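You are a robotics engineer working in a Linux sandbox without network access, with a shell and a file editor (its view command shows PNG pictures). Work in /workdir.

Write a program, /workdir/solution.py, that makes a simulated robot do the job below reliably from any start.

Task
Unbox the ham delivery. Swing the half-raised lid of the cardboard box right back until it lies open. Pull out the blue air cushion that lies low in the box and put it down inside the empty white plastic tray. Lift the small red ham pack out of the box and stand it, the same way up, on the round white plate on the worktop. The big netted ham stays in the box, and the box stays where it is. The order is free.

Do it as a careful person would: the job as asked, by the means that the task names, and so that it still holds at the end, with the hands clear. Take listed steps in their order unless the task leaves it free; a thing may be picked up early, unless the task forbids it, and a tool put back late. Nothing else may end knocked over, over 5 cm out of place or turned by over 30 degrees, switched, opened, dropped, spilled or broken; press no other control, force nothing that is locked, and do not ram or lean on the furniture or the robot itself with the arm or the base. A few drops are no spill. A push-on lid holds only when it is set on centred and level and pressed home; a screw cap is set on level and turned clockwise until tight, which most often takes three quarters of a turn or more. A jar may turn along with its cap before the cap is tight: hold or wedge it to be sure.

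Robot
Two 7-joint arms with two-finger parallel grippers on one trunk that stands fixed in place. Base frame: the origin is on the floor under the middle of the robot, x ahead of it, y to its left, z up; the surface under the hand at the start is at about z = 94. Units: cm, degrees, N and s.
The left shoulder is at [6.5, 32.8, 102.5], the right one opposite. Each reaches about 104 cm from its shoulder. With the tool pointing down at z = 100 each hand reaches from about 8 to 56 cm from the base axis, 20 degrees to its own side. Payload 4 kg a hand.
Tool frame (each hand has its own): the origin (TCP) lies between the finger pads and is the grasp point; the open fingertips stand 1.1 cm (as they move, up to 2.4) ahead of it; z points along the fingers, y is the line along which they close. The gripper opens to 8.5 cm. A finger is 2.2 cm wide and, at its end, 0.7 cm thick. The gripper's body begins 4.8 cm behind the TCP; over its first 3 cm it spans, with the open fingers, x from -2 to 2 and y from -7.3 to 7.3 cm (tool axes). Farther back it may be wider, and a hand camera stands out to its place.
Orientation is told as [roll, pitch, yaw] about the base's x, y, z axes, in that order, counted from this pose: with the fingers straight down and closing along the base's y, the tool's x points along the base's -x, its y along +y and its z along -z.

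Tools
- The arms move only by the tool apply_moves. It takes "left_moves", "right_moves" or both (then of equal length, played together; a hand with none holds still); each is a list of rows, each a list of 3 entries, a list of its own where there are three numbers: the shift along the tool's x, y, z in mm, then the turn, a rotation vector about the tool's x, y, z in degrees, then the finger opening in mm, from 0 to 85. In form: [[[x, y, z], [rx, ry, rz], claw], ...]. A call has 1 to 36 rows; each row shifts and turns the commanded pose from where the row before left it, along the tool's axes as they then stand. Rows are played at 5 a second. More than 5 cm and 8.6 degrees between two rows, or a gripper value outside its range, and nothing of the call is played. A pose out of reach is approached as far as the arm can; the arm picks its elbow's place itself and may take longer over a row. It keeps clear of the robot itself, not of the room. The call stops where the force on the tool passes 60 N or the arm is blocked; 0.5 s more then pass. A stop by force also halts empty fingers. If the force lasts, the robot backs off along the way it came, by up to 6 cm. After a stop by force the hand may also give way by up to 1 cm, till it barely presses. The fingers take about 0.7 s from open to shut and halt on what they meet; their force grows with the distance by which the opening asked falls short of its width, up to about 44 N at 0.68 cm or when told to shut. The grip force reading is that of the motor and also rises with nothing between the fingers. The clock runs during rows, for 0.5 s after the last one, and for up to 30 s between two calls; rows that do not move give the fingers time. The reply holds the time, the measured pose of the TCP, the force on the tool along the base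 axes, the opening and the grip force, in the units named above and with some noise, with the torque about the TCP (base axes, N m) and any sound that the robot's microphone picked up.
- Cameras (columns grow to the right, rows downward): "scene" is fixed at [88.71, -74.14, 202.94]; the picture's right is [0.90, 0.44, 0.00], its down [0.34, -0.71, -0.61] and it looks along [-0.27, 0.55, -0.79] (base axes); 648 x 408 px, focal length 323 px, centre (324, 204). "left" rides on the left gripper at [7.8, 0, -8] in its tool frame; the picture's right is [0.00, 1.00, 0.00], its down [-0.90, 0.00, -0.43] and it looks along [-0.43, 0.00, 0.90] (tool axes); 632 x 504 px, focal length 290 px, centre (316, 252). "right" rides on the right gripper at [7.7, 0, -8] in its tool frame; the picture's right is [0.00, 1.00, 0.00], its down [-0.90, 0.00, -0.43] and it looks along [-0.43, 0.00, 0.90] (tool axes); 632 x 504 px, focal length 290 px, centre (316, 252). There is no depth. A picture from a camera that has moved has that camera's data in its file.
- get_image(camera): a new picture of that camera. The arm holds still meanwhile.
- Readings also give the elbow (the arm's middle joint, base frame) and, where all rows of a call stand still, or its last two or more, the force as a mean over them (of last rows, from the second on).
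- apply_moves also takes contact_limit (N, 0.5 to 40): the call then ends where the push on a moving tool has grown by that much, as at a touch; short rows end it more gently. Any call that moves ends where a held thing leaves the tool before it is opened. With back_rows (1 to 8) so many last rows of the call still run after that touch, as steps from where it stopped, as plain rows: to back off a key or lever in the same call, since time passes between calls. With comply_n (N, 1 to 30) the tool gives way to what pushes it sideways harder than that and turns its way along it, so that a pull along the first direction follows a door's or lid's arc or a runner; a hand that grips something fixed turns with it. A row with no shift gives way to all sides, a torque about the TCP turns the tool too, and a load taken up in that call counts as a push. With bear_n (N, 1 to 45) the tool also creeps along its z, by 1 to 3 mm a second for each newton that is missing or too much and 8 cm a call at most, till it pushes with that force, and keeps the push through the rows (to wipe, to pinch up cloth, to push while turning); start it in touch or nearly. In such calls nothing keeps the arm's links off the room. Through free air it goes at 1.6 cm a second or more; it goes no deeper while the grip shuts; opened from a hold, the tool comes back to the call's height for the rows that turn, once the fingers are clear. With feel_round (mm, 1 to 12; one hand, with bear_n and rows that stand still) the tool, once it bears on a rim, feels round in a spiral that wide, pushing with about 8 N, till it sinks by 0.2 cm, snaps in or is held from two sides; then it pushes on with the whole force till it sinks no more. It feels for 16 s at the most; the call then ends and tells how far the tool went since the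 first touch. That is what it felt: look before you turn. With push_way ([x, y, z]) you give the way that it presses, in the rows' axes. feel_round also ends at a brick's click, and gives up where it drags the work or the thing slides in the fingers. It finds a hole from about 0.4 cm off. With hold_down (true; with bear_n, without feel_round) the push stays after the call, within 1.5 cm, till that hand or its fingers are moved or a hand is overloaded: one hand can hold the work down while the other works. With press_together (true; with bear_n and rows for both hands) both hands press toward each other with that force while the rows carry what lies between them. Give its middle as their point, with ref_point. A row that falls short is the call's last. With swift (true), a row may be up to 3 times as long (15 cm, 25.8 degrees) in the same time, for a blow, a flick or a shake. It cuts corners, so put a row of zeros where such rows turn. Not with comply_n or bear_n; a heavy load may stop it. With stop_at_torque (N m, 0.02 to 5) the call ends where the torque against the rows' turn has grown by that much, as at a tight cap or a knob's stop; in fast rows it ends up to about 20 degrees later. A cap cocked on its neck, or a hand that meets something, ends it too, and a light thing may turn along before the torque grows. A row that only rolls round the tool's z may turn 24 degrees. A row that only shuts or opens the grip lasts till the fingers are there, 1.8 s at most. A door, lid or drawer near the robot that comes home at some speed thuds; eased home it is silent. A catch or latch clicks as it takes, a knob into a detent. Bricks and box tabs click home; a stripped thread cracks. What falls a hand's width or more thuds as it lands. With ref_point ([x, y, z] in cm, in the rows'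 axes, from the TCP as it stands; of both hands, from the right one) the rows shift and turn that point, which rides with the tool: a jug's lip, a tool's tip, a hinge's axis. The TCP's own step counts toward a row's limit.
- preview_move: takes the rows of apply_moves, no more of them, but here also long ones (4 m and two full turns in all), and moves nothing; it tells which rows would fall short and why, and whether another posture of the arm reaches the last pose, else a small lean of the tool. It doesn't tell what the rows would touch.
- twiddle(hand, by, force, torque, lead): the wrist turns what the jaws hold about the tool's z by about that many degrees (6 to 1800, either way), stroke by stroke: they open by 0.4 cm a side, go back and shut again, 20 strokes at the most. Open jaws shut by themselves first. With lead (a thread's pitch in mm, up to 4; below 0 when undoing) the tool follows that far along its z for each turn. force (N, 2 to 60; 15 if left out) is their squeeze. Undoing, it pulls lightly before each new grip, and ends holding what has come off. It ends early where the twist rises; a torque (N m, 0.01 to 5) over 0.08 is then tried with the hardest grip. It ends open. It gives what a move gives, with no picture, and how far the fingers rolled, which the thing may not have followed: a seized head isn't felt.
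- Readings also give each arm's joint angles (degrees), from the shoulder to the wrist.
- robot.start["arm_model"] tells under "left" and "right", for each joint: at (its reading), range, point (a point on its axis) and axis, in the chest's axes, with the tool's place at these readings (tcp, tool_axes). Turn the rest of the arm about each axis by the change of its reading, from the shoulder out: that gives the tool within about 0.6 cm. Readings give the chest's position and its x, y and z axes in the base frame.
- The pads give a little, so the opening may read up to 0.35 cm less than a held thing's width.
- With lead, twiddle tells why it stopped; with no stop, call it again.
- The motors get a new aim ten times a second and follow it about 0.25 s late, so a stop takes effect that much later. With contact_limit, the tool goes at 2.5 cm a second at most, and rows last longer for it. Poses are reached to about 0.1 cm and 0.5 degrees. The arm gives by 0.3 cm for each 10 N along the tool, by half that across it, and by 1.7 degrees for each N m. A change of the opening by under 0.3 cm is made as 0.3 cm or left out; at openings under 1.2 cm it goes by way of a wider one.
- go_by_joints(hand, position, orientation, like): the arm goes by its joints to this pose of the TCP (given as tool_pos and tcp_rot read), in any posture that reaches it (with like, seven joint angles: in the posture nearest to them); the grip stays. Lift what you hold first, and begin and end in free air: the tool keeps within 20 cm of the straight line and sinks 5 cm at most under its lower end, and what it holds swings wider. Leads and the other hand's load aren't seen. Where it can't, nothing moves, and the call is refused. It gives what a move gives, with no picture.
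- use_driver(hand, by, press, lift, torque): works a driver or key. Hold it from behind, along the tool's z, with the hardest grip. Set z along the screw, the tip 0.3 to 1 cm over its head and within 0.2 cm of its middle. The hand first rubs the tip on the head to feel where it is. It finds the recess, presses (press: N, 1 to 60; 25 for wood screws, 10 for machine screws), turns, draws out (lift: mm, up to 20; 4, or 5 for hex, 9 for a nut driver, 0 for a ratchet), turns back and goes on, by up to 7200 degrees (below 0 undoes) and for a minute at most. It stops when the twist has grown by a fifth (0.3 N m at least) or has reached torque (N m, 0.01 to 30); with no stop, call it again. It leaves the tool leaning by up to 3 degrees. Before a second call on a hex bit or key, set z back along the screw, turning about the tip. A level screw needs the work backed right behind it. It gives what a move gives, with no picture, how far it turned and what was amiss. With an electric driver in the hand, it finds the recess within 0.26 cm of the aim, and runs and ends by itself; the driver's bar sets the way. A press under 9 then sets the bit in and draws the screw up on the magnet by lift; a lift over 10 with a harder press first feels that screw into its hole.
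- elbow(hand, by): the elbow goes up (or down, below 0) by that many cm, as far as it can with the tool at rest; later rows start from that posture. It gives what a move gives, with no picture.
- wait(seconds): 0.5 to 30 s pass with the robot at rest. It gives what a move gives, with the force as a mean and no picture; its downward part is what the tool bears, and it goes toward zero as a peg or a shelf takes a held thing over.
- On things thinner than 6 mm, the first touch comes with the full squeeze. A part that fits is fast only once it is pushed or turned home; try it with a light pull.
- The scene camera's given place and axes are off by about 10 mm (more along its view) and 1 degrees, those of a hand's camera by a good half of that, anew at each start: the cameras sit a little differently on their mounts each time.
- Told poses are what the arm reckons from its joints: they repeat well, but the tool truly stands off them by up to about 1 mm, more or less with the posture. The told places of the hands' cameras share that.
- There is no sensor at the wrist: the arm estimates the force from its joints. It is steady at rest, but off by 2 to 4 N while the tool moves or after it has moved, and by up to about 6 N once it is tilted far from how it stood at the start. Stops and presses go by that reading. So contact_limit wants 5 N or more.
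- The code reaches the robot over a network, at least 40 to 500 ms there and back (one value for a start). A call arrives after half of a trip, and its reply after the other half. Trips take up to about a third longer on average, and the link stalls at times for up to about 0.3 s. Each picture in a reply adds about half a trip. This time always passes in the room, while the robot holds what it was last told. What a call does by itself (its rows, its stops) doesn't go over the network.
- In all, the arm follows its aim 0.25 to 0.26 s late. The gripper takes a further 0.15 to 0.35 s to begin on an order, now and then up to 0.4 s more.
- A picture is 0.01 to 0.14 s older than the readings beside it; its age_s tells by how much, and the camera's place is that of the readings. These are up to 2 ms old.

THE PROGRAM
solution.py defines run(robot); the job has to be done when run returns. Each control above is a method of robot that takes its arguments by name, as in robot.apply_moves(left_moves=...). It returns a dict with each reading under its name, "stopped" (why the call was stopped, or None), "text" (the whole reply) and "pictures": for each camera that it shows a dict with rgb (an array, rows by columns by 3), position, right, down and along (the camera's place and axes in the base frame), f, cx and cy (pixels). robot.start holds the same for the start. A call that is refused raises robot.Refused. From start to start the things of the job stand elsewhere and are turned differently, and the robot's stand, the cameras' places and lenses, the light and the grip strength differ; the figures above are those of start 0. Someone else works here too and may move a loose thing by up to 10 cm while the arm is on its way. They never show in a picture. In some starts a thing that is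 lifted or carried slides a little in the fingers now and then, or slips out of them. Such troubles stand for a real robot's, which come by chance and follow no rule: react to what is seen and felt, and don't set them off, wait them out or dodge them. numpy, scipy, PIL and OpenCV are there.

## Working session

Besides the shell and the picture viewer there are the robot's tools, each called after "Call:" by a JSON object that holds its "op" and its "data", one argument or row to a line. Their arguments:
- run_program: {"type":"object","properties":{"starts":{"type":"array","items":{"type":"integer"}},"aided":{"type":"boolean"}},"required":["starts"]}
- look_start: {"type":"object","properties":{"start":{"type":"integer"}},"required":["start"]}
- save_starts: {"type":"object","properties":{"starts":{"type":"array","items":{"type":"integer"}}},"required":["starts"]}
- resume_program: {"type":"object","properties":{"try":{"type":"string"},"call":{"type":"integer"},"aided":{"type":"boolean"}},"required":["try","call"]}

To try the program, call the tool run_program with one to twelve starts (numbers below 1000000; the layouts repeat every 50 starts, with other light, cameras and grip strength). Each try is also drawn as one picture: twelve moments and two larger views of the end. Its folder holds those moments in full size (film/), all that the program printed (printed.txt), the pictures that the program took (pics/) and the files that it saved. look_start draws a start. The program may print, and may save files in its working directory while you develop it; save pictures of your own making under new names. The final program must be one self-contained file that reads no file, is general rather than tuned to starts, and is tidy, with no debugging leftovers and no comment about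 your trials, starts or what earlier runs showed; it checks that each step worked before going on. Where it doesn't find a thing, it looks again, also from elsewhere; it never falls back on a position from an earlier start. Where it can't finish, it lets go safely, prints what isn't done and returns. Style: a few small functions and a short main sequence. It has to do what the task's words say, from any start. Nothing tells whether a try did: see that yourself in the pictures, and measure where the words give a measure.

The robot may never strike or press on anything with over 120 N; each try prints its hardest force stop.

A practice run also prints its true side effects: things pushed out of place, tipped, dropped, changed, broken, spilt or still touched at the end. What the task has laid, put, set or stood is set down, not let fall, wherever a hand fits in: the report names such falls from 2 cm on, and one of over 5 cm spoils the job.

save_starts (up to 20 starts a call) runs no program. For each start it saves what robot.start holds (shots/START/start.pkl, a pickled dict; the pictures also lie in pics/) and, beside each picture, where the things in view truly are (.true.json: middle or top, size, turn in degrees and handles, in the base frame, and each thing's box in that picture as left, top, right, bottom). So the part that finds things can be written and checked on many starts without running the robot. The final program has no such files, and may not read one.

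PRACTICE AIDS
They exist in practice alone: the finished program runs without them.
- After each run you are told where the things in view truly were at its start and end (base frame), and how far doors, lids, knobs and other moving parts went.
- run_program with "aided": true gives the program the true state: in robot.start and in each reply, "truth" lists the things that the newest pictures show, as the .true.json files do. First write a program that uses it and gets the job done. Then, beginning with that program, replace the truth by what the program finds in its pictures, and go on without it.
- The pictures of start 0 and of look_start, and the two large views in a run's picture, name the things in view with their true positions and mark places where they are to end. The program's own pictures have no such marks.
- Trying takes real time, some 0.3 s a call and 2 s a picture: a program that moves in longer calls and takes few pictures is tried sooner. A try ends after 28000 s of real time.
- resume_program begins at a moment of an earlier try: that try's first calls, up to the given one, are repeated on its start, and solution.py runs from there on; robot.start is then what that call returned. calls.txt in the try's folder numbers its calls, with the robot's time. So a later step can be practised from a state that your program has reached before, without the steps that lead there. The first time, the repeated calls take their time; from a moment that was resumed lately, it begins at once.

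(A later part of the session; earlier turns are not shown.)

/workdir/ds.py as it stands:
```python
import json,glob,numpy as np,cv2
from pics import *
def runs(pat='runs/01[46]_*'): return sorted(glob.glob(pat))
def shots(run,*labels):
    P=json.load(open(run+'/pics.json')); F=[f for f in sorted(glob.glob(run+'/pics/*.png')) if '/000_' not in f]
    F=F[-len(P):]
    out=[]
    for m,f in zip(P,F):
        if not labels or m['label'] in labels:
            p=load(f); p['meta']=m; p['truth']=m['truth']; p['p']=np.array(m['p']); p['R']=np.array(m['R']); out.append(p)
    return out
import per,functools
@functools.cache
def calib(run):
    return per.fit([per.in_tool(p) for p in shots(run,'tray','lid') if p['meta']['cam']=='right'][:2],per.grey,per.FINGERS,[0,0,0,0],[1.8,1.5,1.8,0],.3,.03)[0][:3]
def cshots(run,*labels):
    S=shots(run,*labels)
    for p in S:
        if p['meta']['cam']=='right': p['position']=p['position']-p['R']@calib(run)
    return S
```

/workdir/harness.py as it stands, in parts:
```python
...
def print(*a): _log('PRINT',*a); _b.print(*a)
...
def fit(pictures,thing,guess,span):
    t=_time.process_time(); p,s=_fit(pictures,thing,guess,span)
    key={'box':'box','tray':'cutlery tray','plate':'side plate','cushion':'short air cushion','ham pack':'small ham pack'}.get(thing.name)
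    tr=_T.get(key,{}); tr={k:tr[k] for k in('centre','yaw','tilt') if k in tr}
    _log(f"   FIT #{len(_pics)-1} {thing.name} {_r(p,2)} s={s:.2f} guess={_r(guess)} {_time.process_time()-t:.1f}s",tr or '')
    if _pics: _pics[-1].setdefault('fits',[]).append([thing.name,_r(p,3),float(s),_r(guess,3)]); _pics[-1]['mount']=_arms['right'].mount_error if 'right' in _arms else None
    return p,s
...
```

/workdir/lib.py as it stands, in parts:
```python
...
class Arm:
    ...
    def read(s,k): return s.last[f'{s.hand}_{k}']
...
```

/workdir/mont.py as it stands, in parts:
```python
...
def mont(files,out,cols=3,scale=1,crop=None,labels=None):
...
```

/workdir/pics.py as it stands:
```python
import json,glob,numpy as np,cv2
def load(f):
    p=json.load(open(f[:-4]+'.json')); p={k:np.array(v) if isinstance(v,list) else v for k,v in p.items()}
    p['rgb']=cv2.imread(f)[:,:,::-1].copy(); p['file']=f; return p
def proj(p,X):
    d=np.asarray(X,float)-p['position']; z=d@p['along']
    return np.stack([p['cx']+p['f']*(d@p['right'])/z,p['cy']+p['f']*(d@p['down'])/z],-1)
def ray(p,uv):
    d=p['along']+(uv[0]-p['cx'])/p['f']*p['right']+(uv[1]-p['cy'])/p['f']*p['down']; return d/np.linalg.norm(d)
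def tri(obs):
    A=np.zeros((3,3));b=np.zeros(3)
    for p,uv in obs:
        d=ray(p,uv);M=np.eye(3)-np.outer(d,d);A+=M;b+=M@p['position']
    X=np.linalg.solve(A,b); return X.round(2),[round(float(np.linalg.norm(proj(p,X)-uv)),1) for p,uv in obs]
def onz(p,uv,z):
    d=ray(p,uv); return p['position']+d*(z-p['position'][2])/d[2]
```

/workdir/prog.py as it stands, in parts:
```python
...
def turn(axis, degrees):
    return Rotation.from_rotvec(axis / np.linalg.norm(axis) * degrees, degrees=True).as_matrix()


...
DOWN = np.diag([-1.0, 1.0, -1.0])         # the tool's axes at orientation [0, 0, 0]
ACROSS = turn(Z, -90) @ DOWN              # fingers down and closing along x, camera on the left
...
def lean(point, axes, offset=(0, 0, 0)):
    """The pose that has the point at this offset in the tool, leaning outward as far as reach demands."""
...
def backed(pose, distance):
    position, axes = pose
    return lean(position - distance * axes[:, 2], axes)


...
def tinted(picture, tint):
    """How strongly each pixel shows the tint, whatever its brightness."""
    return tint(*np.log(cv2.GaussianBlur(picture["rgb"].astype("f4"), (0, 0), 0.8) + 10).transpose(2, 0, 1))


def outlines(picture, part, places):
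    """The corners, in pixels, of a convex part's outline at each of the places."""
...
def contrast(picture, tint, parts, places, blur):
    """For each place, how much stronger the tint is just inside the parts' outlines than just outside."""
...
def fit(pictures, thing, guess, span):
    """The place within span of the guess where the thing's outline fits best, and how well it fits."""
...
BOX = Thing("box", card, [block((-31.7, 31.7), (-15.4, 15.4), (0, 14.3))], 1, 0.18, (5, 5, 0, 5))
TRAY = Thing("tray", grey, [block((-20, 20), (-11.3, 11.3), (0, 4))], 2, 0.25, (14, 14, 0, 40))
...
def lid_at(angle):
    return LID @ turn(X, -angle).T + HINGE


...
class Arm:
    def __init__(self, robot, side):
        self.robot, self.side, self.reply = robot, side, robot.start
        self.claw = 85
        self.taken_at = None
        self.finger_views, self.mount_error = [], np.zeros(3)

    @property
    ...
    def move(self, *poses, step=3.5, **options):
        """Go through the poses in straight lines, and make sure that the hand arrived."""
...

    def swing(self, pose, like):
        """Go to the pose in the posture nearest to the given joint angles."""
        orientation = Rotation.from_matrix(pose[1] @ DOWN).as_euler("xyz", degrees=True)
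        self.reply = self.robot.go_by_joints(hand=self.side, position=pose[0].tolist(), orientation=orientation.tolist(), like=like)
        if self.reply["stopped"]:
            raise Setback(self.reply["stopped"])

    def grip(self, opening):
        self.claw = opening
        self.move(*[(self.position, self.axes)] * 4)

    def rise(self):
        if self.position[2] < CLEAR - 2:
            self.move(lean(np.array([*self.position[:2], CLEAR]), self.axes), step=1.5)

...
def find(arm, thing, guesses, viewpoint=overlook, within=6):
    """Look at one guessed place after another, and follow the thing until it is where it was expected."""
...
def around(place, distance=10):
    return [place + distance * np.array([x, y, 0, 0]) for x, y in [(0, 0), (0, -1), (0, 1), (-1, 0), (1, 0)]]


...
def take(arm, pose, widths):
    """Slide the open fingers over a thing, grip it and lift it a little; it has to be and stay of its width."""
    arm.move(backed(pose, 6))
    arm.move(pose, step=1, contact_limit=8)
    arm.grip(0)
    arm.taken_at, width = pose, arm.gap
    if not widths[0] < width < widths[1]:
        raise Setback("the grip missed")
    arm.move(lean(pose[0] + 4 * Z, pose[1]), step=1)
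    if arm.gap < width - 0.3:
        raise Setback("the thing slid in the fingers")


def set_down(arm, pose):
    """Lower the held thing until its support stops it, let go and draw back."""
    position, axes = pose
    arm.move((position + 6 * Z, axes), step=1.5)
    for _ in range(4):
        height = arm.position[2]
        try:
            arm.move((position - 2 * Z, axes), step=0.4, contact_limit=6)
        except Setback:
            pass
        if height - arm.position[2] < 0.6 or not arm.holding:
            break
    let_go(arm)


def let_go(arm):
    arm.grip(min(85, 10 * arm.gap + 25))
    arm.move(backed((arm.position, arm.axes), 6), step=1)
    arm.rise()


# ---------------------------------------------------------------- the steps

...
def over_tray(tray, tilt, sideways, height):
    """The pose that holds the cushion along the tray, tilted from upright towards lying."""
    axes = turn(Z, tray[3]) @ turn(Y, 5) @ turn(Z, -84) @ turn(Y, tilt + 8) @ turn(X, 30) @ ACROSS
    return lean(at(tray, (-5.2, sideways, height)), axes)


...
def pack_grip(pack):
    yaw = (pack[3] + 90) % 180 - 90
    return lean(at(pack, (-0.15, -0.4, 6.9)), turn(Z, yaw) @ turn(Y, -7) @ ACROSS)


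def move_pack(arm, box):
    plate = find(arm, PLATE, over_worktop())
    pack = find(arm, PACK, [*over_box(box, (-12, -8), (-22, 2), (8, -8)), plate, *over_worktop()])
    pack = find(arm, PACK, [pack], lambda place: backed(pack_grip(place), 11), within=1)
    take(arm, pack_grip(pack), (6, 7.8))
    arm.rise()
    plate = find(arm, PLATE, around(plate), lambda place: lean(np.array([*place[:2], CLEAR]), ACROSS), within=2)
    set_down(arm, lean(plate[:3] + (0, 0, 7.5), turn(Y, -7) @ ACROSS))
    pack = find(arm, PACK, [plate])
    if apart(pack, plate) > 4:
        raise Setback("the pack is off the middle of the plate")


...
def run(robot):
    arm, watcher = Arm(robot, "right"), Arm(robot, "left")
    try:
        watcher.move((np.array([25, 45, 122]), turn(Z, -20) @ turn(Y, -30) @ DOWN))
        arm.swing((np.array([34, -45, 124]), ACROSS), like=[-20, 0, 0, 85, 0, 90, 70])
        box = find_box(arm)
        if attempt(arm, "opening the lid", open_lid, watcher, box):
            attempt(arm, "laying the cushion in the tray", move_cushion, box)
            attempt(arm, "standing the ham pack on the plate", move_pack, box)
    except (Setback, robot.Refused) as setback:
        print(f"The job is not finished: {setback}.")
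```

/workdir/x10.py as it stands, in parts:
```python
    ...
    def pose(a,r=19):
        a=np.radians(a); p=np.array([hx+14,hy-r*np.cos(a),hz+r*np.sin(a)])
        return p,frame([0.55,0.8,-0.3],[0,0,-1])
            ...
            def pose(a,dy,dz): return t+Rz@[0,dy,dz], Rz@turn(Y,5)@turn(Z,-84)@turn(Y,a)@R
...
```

```bash
cd /workdir && cut -c1-200 runs/018_start50/log.txt
```

```text
t=2.6 l p=[25.1, 44.9, 122.0] e=0.1 r=[0.0, -30.0, -20.0] F=[-2.3, -0.6, -1.0] gap=8.51 q=[79, -57, 15, 97, 37, 112, 155] 
   FIT #0 box [82.72, -4.49, 94.0, -0.37] s=0.23 guess=[65.0, -20.0, 94.0, 0.0] 0.4s 
t=13.6 r p=[42.6, -26.8, 126.1] e=0.1 r=[-0.0, 50.0, -116.0] F=[0.9, -1.7, -2.9] gap=8.51 q=[-38, -1, -8, 88, -50, 96, 91] 
   FIT #1 fingers [-0.26, -0.2, -0.15, 0.0] s=0.38 guess=[0.0, 0.0, 0.0, 0.0] 0.1s 
   FIT #1 box [81.03, -4.67, 94.0, -2.11] s=0.32 guess=[82.7, -4.5, 94.0, -0.4] 0.0s 
   FIT #2 fingers [-1.03, 0.4, 0.41, 0.0] s=0.33 guess=[0.0, 0.0, 0.0, 0.0] 0.1s 
t=17.8 r p=[52.3, -24.1, 124.0] e=0.1 r=[-73.0, -0.0, 143.0] F=[1.8, 0.5, -1.3] gap=0.0 q=[-34, 4, -7, 107, -77, 75, 18] 
t=24.0 r p=[66.0, 20.9, 125.0] e=0.1 r=[-73.0, 0.0, 143.0] F=[1.4, -1.8, -2.2] gap=0.0 q=[30, 30, -10, 69, -53, 16, -29] 
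t=26.1 r p=[65.2, 1.9, 125.0] e=0.1 r=[-73.0, 0.0, 143.0] F=[1.5, 0.3, -1.8] gap=0.0 q=[-7, 20, -31, 87, -70, 27, -2] 
t=30.7 r p=[54.1, -13.8, 124.4] e=0.1 r=[4.0, 12.0, -89.0] F=[0.6, 0.1, -0.9] gap=8.51 q=[8, 30, -22, 31, 2, 112, 65] 
   FIT #3 fingers [-1.04, 0.41, 0.43, 0.0] s=0.33 guess=[0.0, 0.0, 0.0, 0.0] 0.3s 
   FIT #4 tray [56.59, -44.88, 94.0, 7.84] s=0.94 guess=[65.0, -20.0, 94.0, 0.0] 0.1s {'centre': [55.3, -43.7, 96.0], 'yaw': 7.0, 'tilt': 0}
t=35.1 r p=[52.4, -48.1, 124.4] e=0.1 r=[8.0, 8.0, -89.0] F=[1.8, 0.7, 0.1] gap=8.51 q=[-32, 27, -19, 37, -2, 112, 106] 
   FIT #5 fingers [-0.23, -0.17, -0.23, 0.0] s=0.45 guess=[0.0, 0.0, 0.0, 0.0] 0.3s 
   FIT #5 tray [55.18, -43.16, 94.0, 7.54] s=0.82 guess=[56.6, -44.9, 94.0, 7.8] 0.1s {'centre': [55.3, -43.7, 96.0], 'yaw': 7.0, 'tilt': 0}
t=39.6 r p=[55.9, -9.6, 124.3] e=0.2 r=[7.0, 13.0, -89.0] F=[0.4, -1.5, -0.3] gap=8.51 q=[13, 33, -21, 27, 3, 109, 62] 
   FIT #6 fingers [-0.24, -0.18, -0.23, 0.0] s=0.43 guess=[0.0, 0.0, 0.0, 0.0] 0.4s 
   FIT #6 cushion [54.91, -3.52, 94.4, -0.19] s=0.46 guess=[59.0, -3.9, 94.4, -2.1] 0.2s {'centre': [55.0, -3.5, 100.1]}
t=41.9 r p=[57.4, -13.4, 115.5] e=0.1 r=[-0.0, 30.0, -90.0] F=[0.6, -0.2, -0.8] gap=4.51 q=[-9, 31, -28, 55, -14, 89, 75] 
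   FIT #7 cushion [54.9, -3.38, 94.4, 0.49] s=0.50 guess=[54.9, -3.5, 94.4, -0.2] 0.2s {'centre': [55.0, -3.5, 100.1]}
t=43.5 r p=[58.0, -15.6, 110.5] e=0.1 r=[-9.0, 30.0, -94.0] F=[1.7, -1.5, -1.9] gap=4.51 q=[-10, 38, -28, 53, -14, 93, 76] 
t=46.5 r p=[57.3, -12.6, 105.5] e=0.1 r=[-9.0, 30.0, -94.0] F=[1.4, -1.3, -0.7] gap=4.51 q=[-8, 38, -28, 63, -14, 83, 76] 
t=48.5 r p=[57.4, -12.5, 105.5] e=0.1 r=[-10.0, 30.0, -94.0] F=[1.7, -1.1, -1.5] gap=1.92 q=[-8, 38, -28, 62, -14, 83, 76] 
t=50.0 r p=[57.2, -12.6, 109.5] e=0.1 r=[-9.0, 30.0, -94.0] F=[0.1, -0.5, -1.3] gap=1.92 q=[-8, 37, -28, 56, -14, 89, 73] 
t=52.6 r p=[56.2, -13.4, 123.3] e=0.1 r=[0.0, 30.0, -90.0] F=[2.3, -0.7, -2.2] gap=1.92 q=[-6, 32, -28, 39, -14, 102, 68] 
t=55.8 r p=[49.9, -43.9, 122.1] e=0.2 r=[-20.0, 24.0, -177.0] F=[1.1, 1.9, -1.4] gap=1.92 q=[-41, 12, -9, 68, -28, 92, 37] 
   FIT #8 tray [56.27, -43.77, 94.0, 7.5] s=0.45 guess=[55.2, -43.2, 94.0, 7.5] 0.1s {'centre': [55.3, -43.7, 96.0], 'yaw': 7.0, 'tilt': 0}
t=59.0 r p=[51.5, -46.8, 107.0] e=0.2 r=[-65.0, 8.0, 167.0] F=[1.7, 0.4, -1.4] gap=1.92 q=[-53, 41, -10, 77, -49, 98, 45] 
t=61.6 r p=[51.5, -47.1, 102.0] e=0.0 r=[-64.0, 8.0, 167.0] F=[1.0, -0.6, -2.1] gap=1.92 q=[-53, 45, -10, 80, -48, 94, 50] 
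t=63.7 r p=[51.5, -47.1, 102.0] e=0.0 r=[-64.0, 8.0, 167.0] F=[0.9, -0.8, -2.1] gap=4.4 q=[-53, 44, -10, 80, -48, 94, 50] 
t=65.5 r p=[49.8, -52.4, 104.6] e=0.1 r=[-64.0, 8.0, 167.0] F=[1.4, 0.9, -2.7] gap=4.4 q=[-57, 46, -9, 71, -46, 103, 47] 
t=68.3 r p=[49.9, -52.3, 121.0] e=0.1 r=[-64.0, 8.0, 167.0] F=[2.5, -0.8, -2.8] gap=4.4 q=[-60, 41, -19, 51, -49, 115, 23] 
   SETBACK the hand fell short of its aim
t=70.7 r p=[50.4, -51.2, 121.9] e=5.2 r=[-50.0, 21.0, -172.0] F=[2.2, -0.5, -2.7] gap=8.51 q=[-62, 56, -86, 33, 7, 118, 14] !! the hand fell short of its aim
t=72.2 r p=[50.4, -51.2, 121.9] e=0.0 r=[-50.0, 21.0, -172.0] F=[2.8, -0.4, -2.9] gap=8.51 q=[-62, 56, -86, 33, 7, 118, 14] 
   FIT #9 tray [56.69, -44.89, 94.0, 8.1] s=0.89 guess=[65.0, -20.0, 94.0, 0.0] 0.2s {'centre': [55.3, -43.7, 96.0], 'yaw': 7.0, 'tilt': 0}
   SETBACK the hand fell short of its aim
t=73.4 r p=[50.4, -51.2, 122.0] e=4.6 r=[-49.0, 22.0, -171.0] F=[1.9, -0.4, -2.6] gap=8.51 q=[-62, 55, -84, 33, 6, 117, 16] !! the hand fell short of its aim
t=74.8 r p=[50.4, -51.2, 122.0] e=0.0 r=[-49.0, 22.0, -171.0] F=[1.9, -0.2, -2.7] gap=8.51 q=[-62, 55, -84, 33, 6, 117, 16] 
   FIT #10 tray [56.71, -44.88, 94.0, 8.28] s=0.89 guess=[65.0, -20.0, 94.0, 0.0] 0.2s {'centre': [55.3, -43.7, 96.0], 'yaw': 7.0, 'tilt': 0}
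   SETBACK the hand fell short of its aim
t=76.1 r p=[50.5, -51.2, 122.0] e=4.5 r=[-48.0, 22.0, -170.0] F=[1.4, 0.6, -3.0] gap=8.51 q=[-62, 55, -84, 33, 6, 118, 17] !! the hand fell short of its aim
t=77.5 r p=[50.5, -51.2, 122.0] e=0.0 r=[-48.0, 22.0, -170.0] F=[1.2, 0.5, -3.1] gap=8.51 q=[-62, 55, -84, 33, 6, 118, 17] 
   FIT #11 tray [56.7, -44.93, 94.0, 8.31] s=0.90 guess=[65.0, -20.0, 94.0, 0.0] 0.2s {'centre': [55.3, -43.7, 96.0], 'yaw': 7.0, 'tilt': 0}
   SETBACK the hand fell short of its aim
t=78.8 r p=[50.4, -51.2, 122.1] e=4.4 r=[-47.0, 23.0, -169.0] F=[0.5, 0.5, -2.6] gap=8.51 q=[-62, 55, -84, 33, 7, 117, 18] !! the hand fell short of its aim
t=80.3 r p=[50.5, -51.2, 122.0] e=0.1 r=[-47.0, 23.0, -169.0] F=[0.9, 0.5, -2.7] gap=8.51 q=[-62, 55, -84, 33, 7, 117, 18] 
   FIT #12 tray [56.72, -44.89, 94.0, 8.29] s=0.90 guess=[65.0, -20.0, 94.0, 0.0] 0.2s {'centre': [55.3, -43.7, 96.0], 'yaw': 7.0, 'tilt': 0}
   SETBACK the hand fell short of its aim
t=81.5 r p=[50.5, -51.2, 122.2] e=4.4 r=[-46.0, 24.0, -168.0] F=[1.2, -0.3, -2.2] gap=8.51 q=[-62, 55, -84, 34, 7, 117, 19] !! the hand fell short of its aim
t=82.9 r p=[50.5, -51.2, 122.2] e=0.0 r=[-46.0, 24.0, -168.0] F=[1.3, -0.4, -2.3] gap=8.51 q=[-62, 55, -84, 34, 7, 117, 19] 
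PRINT Not done: laying the cushion in the tray (the hand fell short of its aim).
t=86.7 r p=[39.9, -14.2, 124.6] e=0.1 r=[-0.0, 10.0, -90.0] F=[0.2, -1.2, -1.8] gap=8.51 q=[-22, 26, -87, 58, 23, 110, 38] 
   FIT #13 fingers [-0.23, -0.18, -0.27, 0.0] s=0.42 guess=[0.0, 0.0, 0.0, 0.0] 0.5s 
   FIT #13 plate [37.28, -1.9, 94.0, 0.0] s=0.47 guess=[40.0, -10.0, 94.0, 0.0] 0.1s {'centre': [37.0, -2.5, 95.0], 'yaw': 91.0, 'tilt': 0}
t=88.9 r p=[37.3, -6.0, 124.7] e=0.0 r=[-0.0, 10.0, -90.0] F=[1.0, -1.3, -0.6] gap=8.51 q=[-5, 27, -82, 55, 25, 109, 28] 
   FIT #14 fingers [-0.24, -0.18, -0.27, 0.0] s=0.41 guess=[0.0, 0.0, 0.0, 0.0] 0.5s 
   FIT #14 plate [37.3, -1.92, 94.0, 0.0] s=0.49 guess=[37.3, -1.9, 94.0, 0.0] 0.1s {'centre': [37.0, -2.5, 95.0], 'yaw': 91.0, 'tilt': 0}
t=92.8 r p=[63.2, -18.2, 123.8] e=0.1 r=[12.0, 14.0, -88.0] F=[0.3, 1.0, -0.6] gap=8.51 q=[-1, 43, -69, 18, 45, 112, 66] 
   FIT #15 ham pack [71.7, -13.5, 94.55, 2.29] s=0.49 guess=[68.7, -12.2, 94.4, -2.1] 0.2s {'centre': [71.8, -13.6, 100.0], 'yaw': 90.0, 'tilt': 0}
t=95.2 r p=[70.3, -13.9, 112.4] e=0.1 r=[12.0, 1.0, -88.0] F=[0.6, -0.6, -0.3] gap=8.51 q=[12, 54, -61, 14, 57, 107, 68] 
   FIT #16 ham pack [71.7, -13.46, 94.44, 0.77] s=0.38 guess=[71.7, -13.5, 94.6, 2.3] 0.2s {'centre': [71.8, -13.6, 100.0], 'yaw': 90.0, 'tilt': 0}
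t=96.7 r p=[70.8, -13.9, 107.3] e=0.1 r=[8.0, 0.0, -89.0] F=[-0.6, 0.7, 0.4] gap=8.51 q=[10, 58, -60, 17, 56, 105, 65] 
t=99.9 r p=[71.6, -13.7, 101.4] e=0.1 r=[7.0, -0.0, -89.0] F=[0.1, 0.1, 0.1] gap=8.51 q=[6, 60, -62, 28, 57, 99, 60] 
t=101.7 r p=[71.6, -13.8, 101.4] e=0.1 r=[7.0, -0.0, -89.0] F=[0.3, 0.3, 0.4] gap=6.91 q=[6, 60, -62, 28, 56, 98, 60] 
t=103.2 r p=[71.5, -13.9, 105.3] e=0.1 r=[7.0, -0.0, -89.0] F=[0.5, -0.7, -4.3] gap=6.91 q=[12, 60, -60, 15, 57, 105, 67] 
t=106.2 r p=[71.6, -13.9, 121.0] e=0.1 r=[24.0, 4.0, -89.0] F=[0.4, -0.4, -4.0] gap=6.91 q=[11, 48, -59, 14, 55, 101, 67] 
t=109.8 r p=[37.3, -2.0, 121.1] e=0.1 r=[-0.0, -0.0, -90.0] F=[0.3, 0.6, -3.7] gap=6.91 q=[15, 32, -72, 50, 33, 115, 22] 
   FIT #17 plate [37.1, -1.76, 94.0, 0.0] s=0.46 guess=[37.3, -1.9, 94.0, 0.0] 0.0s {'centre': [37.0, -2.5, 95.0], 'yaw': 91.0, 'tilt': 0}
t=112.7 r p=[37.1, -1.6, 107.5] e=0.1 r=[7.0, 0.0, -90.0] F=[0.0, -1.9, -2.2] gap=6.91 q=[4, 31, -74, 83, 36, 87, 12] 
   SETBACK stopped in row 17 (right hand): the force on the tool changed by as much as was asked; the commanded pose now lies on the row's line, as far along as the tool got
t=116.7 r p=[37.1, -1.8, 101.7] e=2.2 r=[7.0, 0.0, -90.0] F=[-0.1, -0.4, -1.9] gap=6.91 q=[4, 33, -72, 92, 38, 77, 9] !! stopped in row 17 (right hand): the force on the tool changed by as mu
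   SETBACK stopped in row 3 (right hand): the force on the tool changed by as much as was asked; the commanded pose now lies on the row's line, as far along as the tool got
t=117.8 r p=[37.1, -1.8, 101.7] e=2.2 r=[7.0, 0.0, -90.0] F=[-0.2, -0.5, -2.0] gap=6.91 q=[4, 32, -71, 92, 38, 77, 9] !! stopped in row 3 (right hand): the force on the tool changed by as muc
t=119.7 r p=[37.1, -1.8, 101.7] e=0.0 r=[7.0, 0.0, -90.0] F=[0.2, -0.2, 0.2] gap=8.51 q=[4, 32, -71, 92, 38, 77, 9] 
t=121.8 r p=[36.3, -1.8, 107.7] e=0.1 r=[7.0, 0.0, -90.0] F=[0.8, 0.3, -0.6] gap=8.51 q=[4, 29, -73, 84, 34, 85, 13] 
t=124.2 r p=[36.3, -1.8, 121.0] e=0.1 r=[7.0, 0.0, -90.0] F=[0.6, 0.3, -0.8] gap=8.51 q=[12, 27, -73, 58, 35, 108, 20] 
t=125.5 r p=[37.1, -5.9, 124.7] e=0.1 r=[-0.0, 10.0, -90.0] F=[1.0, 0.0, -0.6] gap=8.51 q=[-5, 26, -80, 55, 24, 108, 28] 
   FIT #18 ham pack [37.19, -1.31, 94.4, -1.83] s=0.41 guess=[37.1, -1.8, 94.0, 0.0] 0.2s {'centre': [37.2, -1.5, 100.2], 'yaw': 89.0, 'tilt': 0}
```

View /workdir/runs/018_start50/film.png

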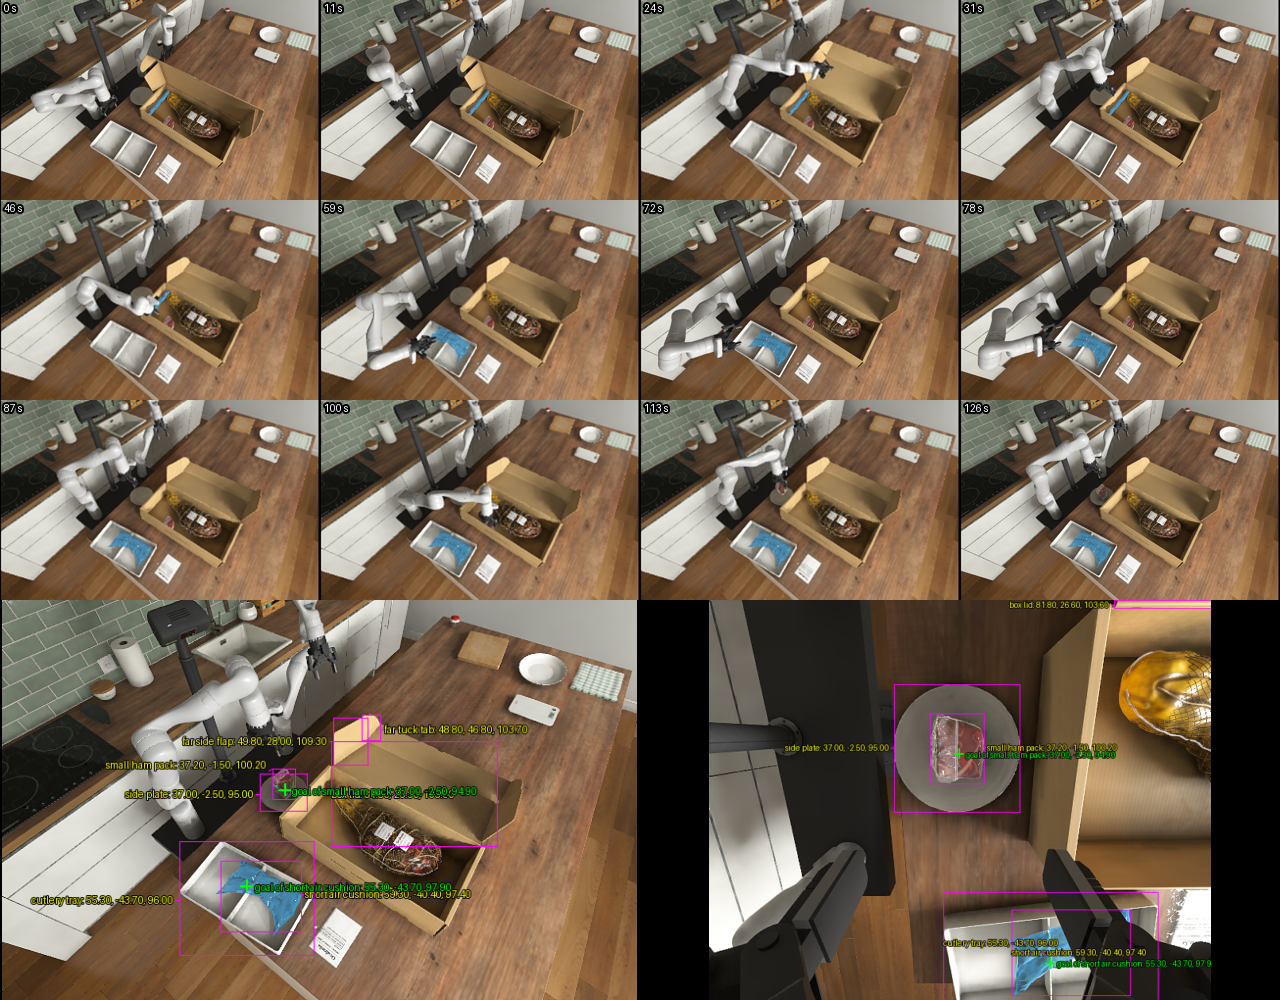

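```bash
cd /workdir && ls runs/018_start50/pics | grep png && python -c "
from ds import *; from mont import mont
import prog as P
S=shots('runs/018_start50')
L=[p for p in S if p['meta']['cam']=='left']
box=np.array([[81.03,-4.67,94,-2.11]])
ims=[]
for p in L:
    t=P.tinted(p,P.card)
    print([(a,round(float(P.contrast(p,t,[P.lid_at(a)],box,1.5)[0]),2)) for a in range(40,211,10)])
    im=p['rgb'].copy()
    for a in (70,198): cv2.polylines(im,[np.int32(P.outlines(p,P.lid_at(a),box)[0])],True,(0,255,0),1)
    from PIL import Image
    ims+=[Image.fromarray(im),Image.fromarray(np.uint8(np.clip(t*80,0,255)))]
mont(ims,'tmp/m.png',2,1)
"
```

```text
000_left.png
000_right.png
000_scene.png
004_scene.png
006_right.png
007_left.png
015_left.png
016_scene.png
018_right.png
021_right.png
023_right.png
032_right.png
043_scene.png
046_scene.png
049_scene.png
052_scene.png
057_right.png
059_right.png
062_right.png
064_right.png
073_right.png
083_right.png
[(40, -0.1), (50, -0.13), (60, -0.07), (70, -0.09), (80, 0.07), (90, -0.07), (100, -0.06), (110, -0.19), (120, -0.13), (130, -0.26), (140, -0.24), (150, -0.08), (160, -0.03), (170, -0.03), (180, -0.02), (190, -0.03), (200, -0.03), (210, 0.02)]
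[(40, -0.02), (50, -0.02), (60, -0.04), (70, -0.04), (80, -0.03), (90, -0.07), (100, -0.04), (110, -0.03), (120, -0.02), (130, -0.05), (140, -0.09), (150, -0.13), (160, -0.04), (170, -0.04), (180, -0.02), (190, 0.09), (200, 0.13), (210, -0.04)]
```

View /workdir/tmp/m.png

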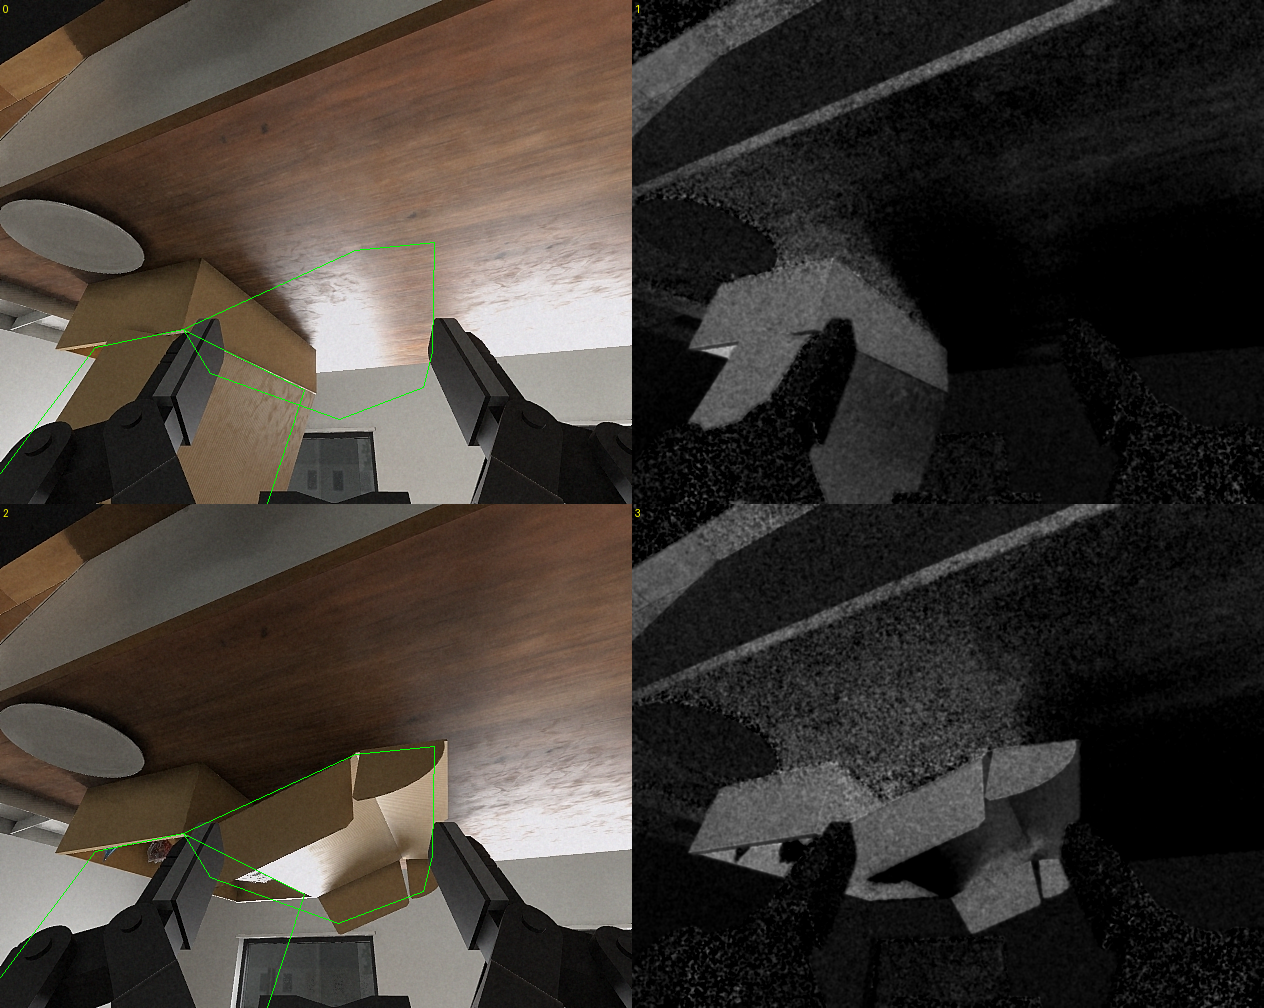

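```bash
cd /workdir && cat > t11.py <<'EOF'
from ds import *; import sys
import prog as P
for r in sys.argv[1:]:
    S=shots(r)
    box=[f[1] for p in S for f in p['meta'].get('fits',[]) if f[0]=='box'][-1]
    for p in [p for p in S if p['meta']['cam']=='left']:
        print(r[-8:],[(a,round(float(P.fit([p],P.BOX._replace(parts=[P.lid_at(a)]),box,(2,2,0,3))[1]),2)) for a in (70,100,130,160,180,198)])
EOF
python t11.py runs/018_start50
```

```text
_start50 [(70, 0.14), (100, 0.12), (130, 0.1), (160, 0.04), (180, 0.05), (198, 0.04)]
_start50 [(70, 0.12), (100, 0.11), (130, 0.08), (160, 0.05), (180, 0.06), (198, 0.17)]
```

```bash
cd /workdir && python - <<'EOF'
s=open('prog.py').read()
s=s.replace('''    let_go(arm)
    arm.claw = 85
    tray = find(arm, TRAY, around(tray))
''','''    let_go(arm)
    arm.move(over_tray(tray, 15, -5, 24))
    arm.claw = 85
    tray = find(arm, TRAY, around(tray))
''')
s=s.replace('''    arm.move(backed((arm.position, arm.axes), 6), step=1)
    arm.rise()
''','''    arm.move(backed((arm.position, arm.axes), 6), step=1)
''')
s=s.replace('''    set_down(arm, lean(plate[:3] + (0, 0, 7.5), turn(Y, -7) @ ACROSS))
''','''    set_down(arm, lean(plate[:3] + (0, -0.4, 7.5), turn(Y, -7) @ ACROSS))
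    arm.rise()
''')
s=s.replace('''    take(arm, pack_grip(pack), (6, 7.8))
    arm.rise()
''','''    position, axes = pack_grip(pack)
    take(arm, (position, axes), (6, 7.8))
    arm.move(lean(position + (-1.5, 1, 10), axes), lean(position + (-6, 1, 19), axes), step=1.5)
''')
s=s.replace('''    arm.move(lean(pose[0] + 4 * Z, pose[1]), step=1)''','''    arm.move(lean(pose[0] + (0, 0.5, 4), pose[1]), step=1)''')
s=s.replace('''    arm.rise()
    arm.grip(85)
''','''    arm.rise()
    arm.grip(85)
    arm.go_home()
''')
s=s.replace('''    def swing(self, pose, like):
        """Go to the pose in the posture nearest to the given joint angles."""
        orientation = Rotation.from_matrix(pose[1] @ DOWN).as_euler("xyz", degrees=True)
        self.reply = self.robot.go_by_joints(hand=self.side, position=pose[0].tolist(), orientation=orientation.tolist(), like=like)
''','''    def go_home(self):
        """Take up the posture, elbow high, from which the right arm reaches all of the work."""
        self.reply = self.robot.go_by_joints(hand=self.side, position=[34, -45, 124], orientation=[0, 0, -90],
                                             like=[-20, 0, 0, 85, 0, 90, 70])
''')
s=s.replace('''        arm.swing((np.array([34, -45, 124]), ACROSS), like=[-20, 0, 0, 85, 0, 90, 70])
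''','''        arm.go_home()
''')
s=s.replace("turn(Z, -20) @ turn(Y, -30) @ DOWN","turn(Z, -25) @ turn(Y, -50) @ DOWN")
s=s.replace('''        self.finger_views, self.mount_error = [], np.zeros(3)
''','''        self.finger_views, self.mount_error = [], np.zeros(3)
''')
open('prog.py','w').write(s)
EOF
cat > sm.py <<'EOF'
"""short summary of runs: sm.py prefix"""
import sys,glob,re,json,numpy as np
for r in sorted(glob.glob('runs/%s*'%sys.argv[1]),key=lambda r:int(r.split('start')[1])):
    try: L=open(r+'/log.txt').read().split('\n')
    except Exception as e: print(r,'no log'); continue
    P=json.load(open(r+'/pics.json')); o=[]
    key={'tray':'cutlery tray','plate':'side plate','cushion':'short air cushion','ham pack':'small ham pack','lying cushion':'short air cushion'}
    for p in P:
        for n,pl,s,g in p.get('fits',[]):
            if n=='fingers' or p['cam']=='scene': continue
            t=p['truth'].get(key.get(n)); e=''
            if t: e='/%.1f'%np.linalg.norm(np.array(pl[:2])-t['centre'][:2])
            o.append(f"{n[:2]}{s:.2f}{e}".replace('0.','.'))
    print(r[5:],' '.join(o))
    for l in L:
        if ('!!' in l and 'force on the tool changed' not in l) or 'PRINT' in l or ('SETBACK' in l and 'stopped' not in l) or 'Error' in l or 'thud' in l: print('     ',re.sub(r' q=\[.*?\]','',l)[:170])
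EOF
cat prog.py harness.py > solution.py && python -c "import solution"
```

```text
(no output)
```

Call:
{"op": "run_program", "data": {
  "starts": [51,52,53,54,55,56],
  "aided": true
}}

```text
start 51: the program ran to its end; ended at 134 s after 57 calls; force stops 0; side effects: none; picture: runs/019_start51/film.png
truly, at the start (base frame, cm): box lid middle [86.8, -3.4, 123.2], turned to 70.6 degrees (shut 0.0, open 197.0); small ham pack middle [76.8, -23.6, 100.0], turned 90.0 degrees; side plate middle [40.0, -18.2, 95.0], turned 90.0 degrees; short air cushion middle [60.0, -13.5, 100.1]; cutlery tray middle [61.0, -47.0, 96.0], turned -180.0 degrees; far side flap middle [54.8, -8.7, 120.8], turned to 19.5 degrees (shut 0.0, open 80.0); far tuck tab middle [53.8, -15.8, 139.3], turned to 24.0 degrees (shut 0.0, open 80.0)
truly, at the end (base frame, cm): box lid middle [86.8, 16.6, 103.6], turned to 198.3 degrees (shut 0.0, open 197.0); small ham pack middle [40.1, -17.7, 100.2], turned 91.0 degrees; side plate middle [40.0, -18.2, 95.0], turned 90.0 degrees; short air cushion middle [65.5, -44.2, 97.3]; cutlery tray middle [61.0, -47.0, 96.0], turned -180.0 degrees; far tuck tab middle [53.8, 36.8, 103.7], turned to 24.0 degrees (shut 0.0, open 80.0); far side flap middle [54.8, 18.0, 109.3], turned to 19.5 degrees (shut 0.0, open 80.0)
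truly, parts that move: box lid turns from 0 (shut) to 197 (open) degrees: 70.6 at the start, 70.6 to 198.3 on the way, 198.3 at the end; far side flap turns from 0 (shut) to 80 (open) degrees: 19.5 at the start, 19.5 to 19.5 on the way, 19.5 at the end; far tuck tab turns from 0 (shut) to 80 (open) degrees: 24 at the start, 24 to 24 on the way, 24 at the end; front flap turns from 90 (shut) to 21 (open) degrees: 22 at the start, 22 to 22 on the way, 22 at the end

start 52: the program ran to its end; ended at 157 s after 73 calls; force stops 0; side effects: none; picture: runs/019_start52/film.png
truly, at the start (base frame, cm): box lid middle [81.8, -3.4, 123.2], turned to 70.6 degrees (shut 0.0, open 197.0); small ham pack middle [71.8, -23.6, 100.0], turned 90.0 degrees; side plate middle [38.5, -15.0, 95.0], turned 90.0 degrees; short air cushion middle [55.0, -13.5, 100.1]; cutlery tray middle [44.8, -48.3, 96.0], turned 162.0 degrees; far side flap middle [49.8, -8.7, 120.8], turned to 19.5 degrees (shut 0.0, open 80.0); far tuck tab middle [48.8, -15.8, 139.3], turned to 24.0 degrees (shut 0.0, open 80.0)
truly, at the end (base frame, cm): box lid middle [81.8, 16.6, 103.6], turned to 198.3 degrees (shut 0.0, open 197.0); small ham pack middle [38.5, -16.0, 100.2], turned 85.0 degrees; side plate middle [38.5, -15.0, 95.0], turned 90.0 degrees; short air cushion middle [49.7, -47.6, 97.4]; cutlery tray middle [44.8, -48.3, 96.0], turned 162.0 degrees; far tuck tab middle [48.8, 36.8, 103.7], turned to 24.0 degrees (shut 0.0, open 80.0); far side flap middle [49.8, 18.0, 109.3], turned to 19.5 degrees (shut 0.0, open 80.0)
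truly, parts that move: box lid turns from 0 (shut) to 197 (open) degrees: 70.6 at the start, 70.6 to 198.3 on the way, 198.3 at the end; far side flap turns from 0 (shut) to 80 (open) degrees: 19.5 at the start, 19.5 to 19.5 on the way, 19.5 at the end; far tuck tab turns from 0 (shut) to 80 (open) degrees: 24 at the start, 24 to 24 on the way, 24 at the end; front flap turns from 90 (shut) to 21 (open) degrees: 22 at the start, 22 to 22 on the way, 22 at the end

start 53: the program ran to its end; ended at 111 s after 55 calls; force stops 0; side effects: none; picture: runs/019_start53/film.png
truly, at the start (base frame, cm): box lid middle [81.8, 6.6, 123.2], turned to 70.6 degrees (shut 0.0, open 197.0); small ham pack middle [71.8, -13.6, 100.0], turned 90.0 degrees; side plate middle [37.4, -16.7, 95.0], turned -177.0 degrees; short air cushion middle [55.0, -3.5, 100.1]; cutlery tray middle [57.1, -44.4, 96.0], turned 4.0 degrees; far side flap middle [49.8, 1.3, 120.8], turned to 19.5 degrees (shut 0.0, open 80.0); far tuck tab middle [48.8, -5.8, 139.3], turned to 24.0 degrees (shut 0.0, open 80.0)
truly, at the end (base frame, cm): box lid middle [81.8, 26.6, 103.6], turned to 198.3 degrees (shut 0.0, open 197.0); small ham pack middle [37.2, -16.0, 100.2], turned 91.0 degrees; side plate middle [37.4, -16.7, 95.0], turned -177.0 degrees; short air cushion middle [61.3, -41.1, 97.4]; cutlery tray middle [57.1, -44.4, 96.0], turned 4.0 degrees; far tuck tab middle [48.8, 46.8, 103.7], turned to 24.0 degrees (shut 0.0, open 80.0); far side flap middle [49.8, 28.0, 109.3], turned to 19.5 degrees (shut 0.0, open 80.0)
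truly, parts that move: box lid turns from 0 (shut) to 197 (open) degrees: 70.6 at the start, 70.6 to 198.3 on the way, 198.3 at the end; far side flap turns from 0 (shut) to 80 (open) degrees: 19.5 at the start, 19.5 to 19.5 on the way, 19.5 at the end; far tuck tab turns from 0 (shut) to 80 (open) degrees: 24 at the start, 24 to 24 on the way, 24 at the end; front flap turns from 90 (shut) to 21 (open) degrees: 22 at the start, 22 to 22 on the way, 22 at the end

start 54: the program ran to its end; ended at 118 s after 53 calls; force stops 0; side effects: none; picture: runs/019_start54/film.png
truly, at the start (base frame, cm): box lid middle [81.8, -3.4, 123.2], turned to 70.6 degrees (shut 0.0, open 197.0); small ham pack middle [71.8, -23.6, 100.0], turned 90.0 degrees; side plate middle [38.5, -15.0, 95.0], turned 90.0 degrees; short air cushion middle [55.0, -13.5, 100.1]; cutlery tray middle [50.1, -54.1, 96.0], turned -177.0 degrees; far side flap middle [49.8, -8.7, 120.8], turned to 19.5 degrees (shut 0.0, open 80.0); far tuck tab middle [48.8, -15.8, 139.3], turned to 24.0 degrees (shut 0.0, open 80.0)
truly, at the end (base frame, cm): box lid middle [81.8, 16.6, 103.6], turned to 198.3 degrees (shut 0.0, open 197.0); small ham pack middle [38.7, -14.7, 100.2], turned 88.0 degrees; side plate middle [38.5, -15.0, 95.0], turned 90.0 degrees; short air cushion middle [54.3, -51.1, 97.4]; cutlery tray middle [50.1, -54.1, 96.0], turned -177.0 degrees; far tuck tab middle [48.8, 36.8, 103.7], turned to 24.0 degrees (shut 0.0, open 80.0); far side flap middle [49.8, 18.0, 109.3], turned to 19.5 degrees (shut 0.0, open 80.0)
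truly, parts that move: box lid turns from 0 (shut) to 197 (open) degrees: 70.6 at the start, 70.6 to 198.3 on the way, 198.3 at the end; far side flap turns from 0 (shut) to 80 (open) degrees: 19.5 at the start, 19.5 to 19.5 on the way, 19.5 at the end; far tuck tab turns from 0 (shut) to 80 (open) degrees: 24 at the start, 24 to 24 on the way, 24 at the end; front flap turns from 90 (shut) to 21 (open) degrees: 22 at the start, 22 to 22 on the way, 22 at the end

start 55: the program ran to its end; ended at 119 s after 55 calls; force stops 0; side effects: none; picture: runs/019_start55/film.png
truly, at the start (base frame, cm): box lid middle [81.8, -3.4, 123.2], turned to 70.6 degrees (shut 0.0, open 197.0); small ham pack middle [71.8, -23.6, 100.0], turned 90.0 degrees; side plate middle [34.6, -21.0, 95.0], turned -96.0 degrees; short air cushion middle [55.0, -13.5, 100.1]; cutlery tray middle [48.7, -52.2, 96.0], turned -173.0 degrees; far side flap middle [49.8, -8.7, 120.8], turned to 19.5 degrees (shut 0.0, open 80.0); far tuck tab middle [48.8, -15.8, 139.3], turned to 24.0 degrees (shut 0.0, open 80.0)
truly, at the end (base frame, cm): box lid middle [81.8, 16.6, 103.6], turned to 198.3 degrees (shut 0.0, open 197.0); small ham pack middle [34.4, -20.5, 100.2], turned 89.0 degrees; side plate middle [34.6, -21.0, 95.0], turned -96.0 degrees; short air cushion middle [52.8, -49.4, 97.4]; cutlery tray middle [48.7, -52.2, 96.0], turned -173.0 degrees; far tuck tab middle [48.8, 36.8, 103.7], turned to 24.0 degrees (shut 0.0, open 80.0); far side flap middle [49.8, 18.0, 109.3], turned to 19.5 degrees (shut 0.0, open 80.0)
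truly, parts that move: box lid turns from 0 (shut) to 197 (open) degrees: 70.6 at the start, 70.6 to 198.3 on the way, 198.3 at the end; far side flap turns from 0 (shut) to 80 (open) degrees: 19.5 at the start, 19.5 to 19.5 on the way, 19.5 at the end; far tuck tab turns from 0 (shut) to 80 (open) degrees: 24 at the start, 24 to 24 on the way, 24 at the end; front flap turns from 90 (shut) to 21 (open) degrees: 22 at the start, 22 to 22 on the way, 22 at the end

start 56: the program ran to its end; ended at 134 s after 55 calls; force stops 0; side effects: none; picture: runs/019_start56/film.png
truly, at the start (base frame, cm): box lid middle [81.8, -8.4, 123.2], turned to 70.6 degrees (shut 0.0, open 197.0); small ham pack middle [71.8, -28.6, 100.0], turned 90.0 degrees; side plate middle [38.5, -20.0, 95.0], turned 90.0 degrees; short air cushion middle [55.0, -18.5, 100.1]; cutlery tray middle [58.1, -49.9, 96.0], turned -5.0 degrees; far side flap middle [49.8, -13.7, 120.8], turned to 19.5 degrees (shut 0.0, open 80.0); far tuck tab middle [48.8, -20.8, 139.3], turned to 24.0 degrees (shut 0.0, open 80.0)
truly, at the end (base frame, cm): box lid middle [81.8, 11.6, 103.6], turned to 198.3 degrees (shut 0.0, open 197.0); small ham pack middle [38.6, -19.6, 100.2], turned 89.0 degrees; side plate middle [38.5, -20.0, 95.0], turned 90.0 degrees; short air cushion middle [62.8, -48.2, 97.3]; cutlery tray middle [58.1, -49.9, 96.0], turned -5.0 degrees; far tuck tab middle [48.8, 31.8, 103.7], turned to 24.0 degrees (shut 0.0, open 80.0); far side flap middle [49.8, 13.0, 109.3], turned to 19.5 degrees (shut 0.0, open 80.0)
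truly, parts that move: box lid turns from 0 (shut) to 197 (open) degrees: 70.6 at the start, 70.6 to 198.3 on the way, 198.3 at the end; far side flap turns from 0 (shut) to 80 (open) degrees: 19.5 at the start, 19.5 to 19.5 on the way, 19.5 at the end; far tuck tab turns from 0 (shut) to 80 (open) degrees: 24 at the start, 24 to 24 on the way, 24 at the end; front flap turns from 90 (shut) to 21 (open) degrees: 22 at the start, 22 to 22 on the way, 22 at the end
```

```bash
cd /workdir && python sm.py 019; python t11.py runs/019_*; python -c "
from ds import *; from mont import mont
import prog as P
from PIL import Image
ims=[]
for r in runs('runs/019*'):
    S=shots(r); L=[p for p in S if p['meta']['cam']=='left']
    ims.append(L[1]['file'])
for r in runs('runs/019*'):
    S=shots(r); L=[p for p in S if p['meta']['cam']=='right' and any(f[0]=='tray' for f in p['meta'].get('fits',[]))]
    ims.append(L[-1]['file'])
mont(ims,'tmp/m.png',4,.7)
"
```

```text
019_start51 bo.37 bo.34 tr.64/.2 cu.45/.3 cu.48/.2 tr.40/.5 tr.70/.3 pl.51/.4 pl.47/.7 ha.49/.1 ha.36/.1 pl.39/.6 ha.43/.2
019_start52 bo.32 bo.32 tr.66/.6 cu.48/.0 cu.49/.2 tr.47/.9 tr.78/.6 pl.49/.7 ha.48/.2 ha.42/.2 pl.48/.7 ha.45/.5 ha.37/.7 pl.46/.8 ha.39/.2
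         SETBACK the thing slid in the fingers
019_start53 bo.29 tr.64/.5 cu.46/.4 cu.49/.3 tr.43/.5 tr.72/.5 pl.44/.8 pl.40/.8 ha.44/.2 ha.35/.2 pl.42/.7 ha.34/.1
019_start54 bo.27 tr.75/.3 cu.50/.3 cu.50/.2 tr.45/.6 tr.65/.4 pl.44/.4 ha.48/.2 ha.44/.2 pl.37/.6 ha.41/.1
019_start55 bo.25 tr.55/.7 cu.41/.6 cu.44/.3 tr.38/.5 tr.58/.7 pl.46/.3 pl.44/.4 ha.47/.5 ha.37/.4 pl.37/.6 ha.37/.2
019_start56 bo.29 tr.55/.5 cu.46/.3 cu.49/.2 tr.39/.4 tr.58/.5 pl.47/.6 pl.45/.6 ha.41/.3 ha.42/.1 pl.43/.5 ha.35/.1
_start51 [(70, 0.11), (100, 0.04), (130, 0.02), (160, 0.05), (180, 0.01), (198, 0.01)]
_start51 [(70, 0.06), (100, 0.07), (130, 0.05), (160, 0.06), (180, 0.04), (198, 0.19)]
_start52 [(70, 0.14), (100, 0.07), (130, 0.06), (160, 0.05), (180, 0.04), (198, 0.02)]
_start52 [(70, 0.05), (100, 0.04), (130, 0.04), (160, 0.06), (180, 0.08), (198, 0.19)]
_start53 [(70, 0.14), (100, 0.09), (130, 0.11), (160, 0.07), (180, 0.03), (198, 0.02)]
_start53 [(70, 0.08), (100, 0.12), (130, 0.09), (160, 0.07), (180, 0.04), (198, 0.22)]
_start54 [(70, 0.1), (100, 0.05), (130, 0.03), (160, 0.04), (180, 0.06), (198, 0.02)]
_start54 [(70, 0.04), (100, 0.04), (130, 0.05), (160, 0.07), (180, 0.08), (198, 0.16)]
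_start55 [(70, 0.21), (100, 0.1), (130, 0.08), (160, 0.1), (180, 0.04), (198, 0.05)]
_start55 [(70, 0.07), (100, 0.08), (130, 0.08), (160, 0.08), (180, 0.05), (198, 0.19)]
_start56 [(70, 0.16), (100, 0.1), (130, 0.05), (160, 0.07), (180, 0.03), (198, 0.02)]
_start56 [(70, 0.03), (100, 0.02), (130, 0.01), (160, 0.05), (180, 0.08), (198, 0.16)]
```

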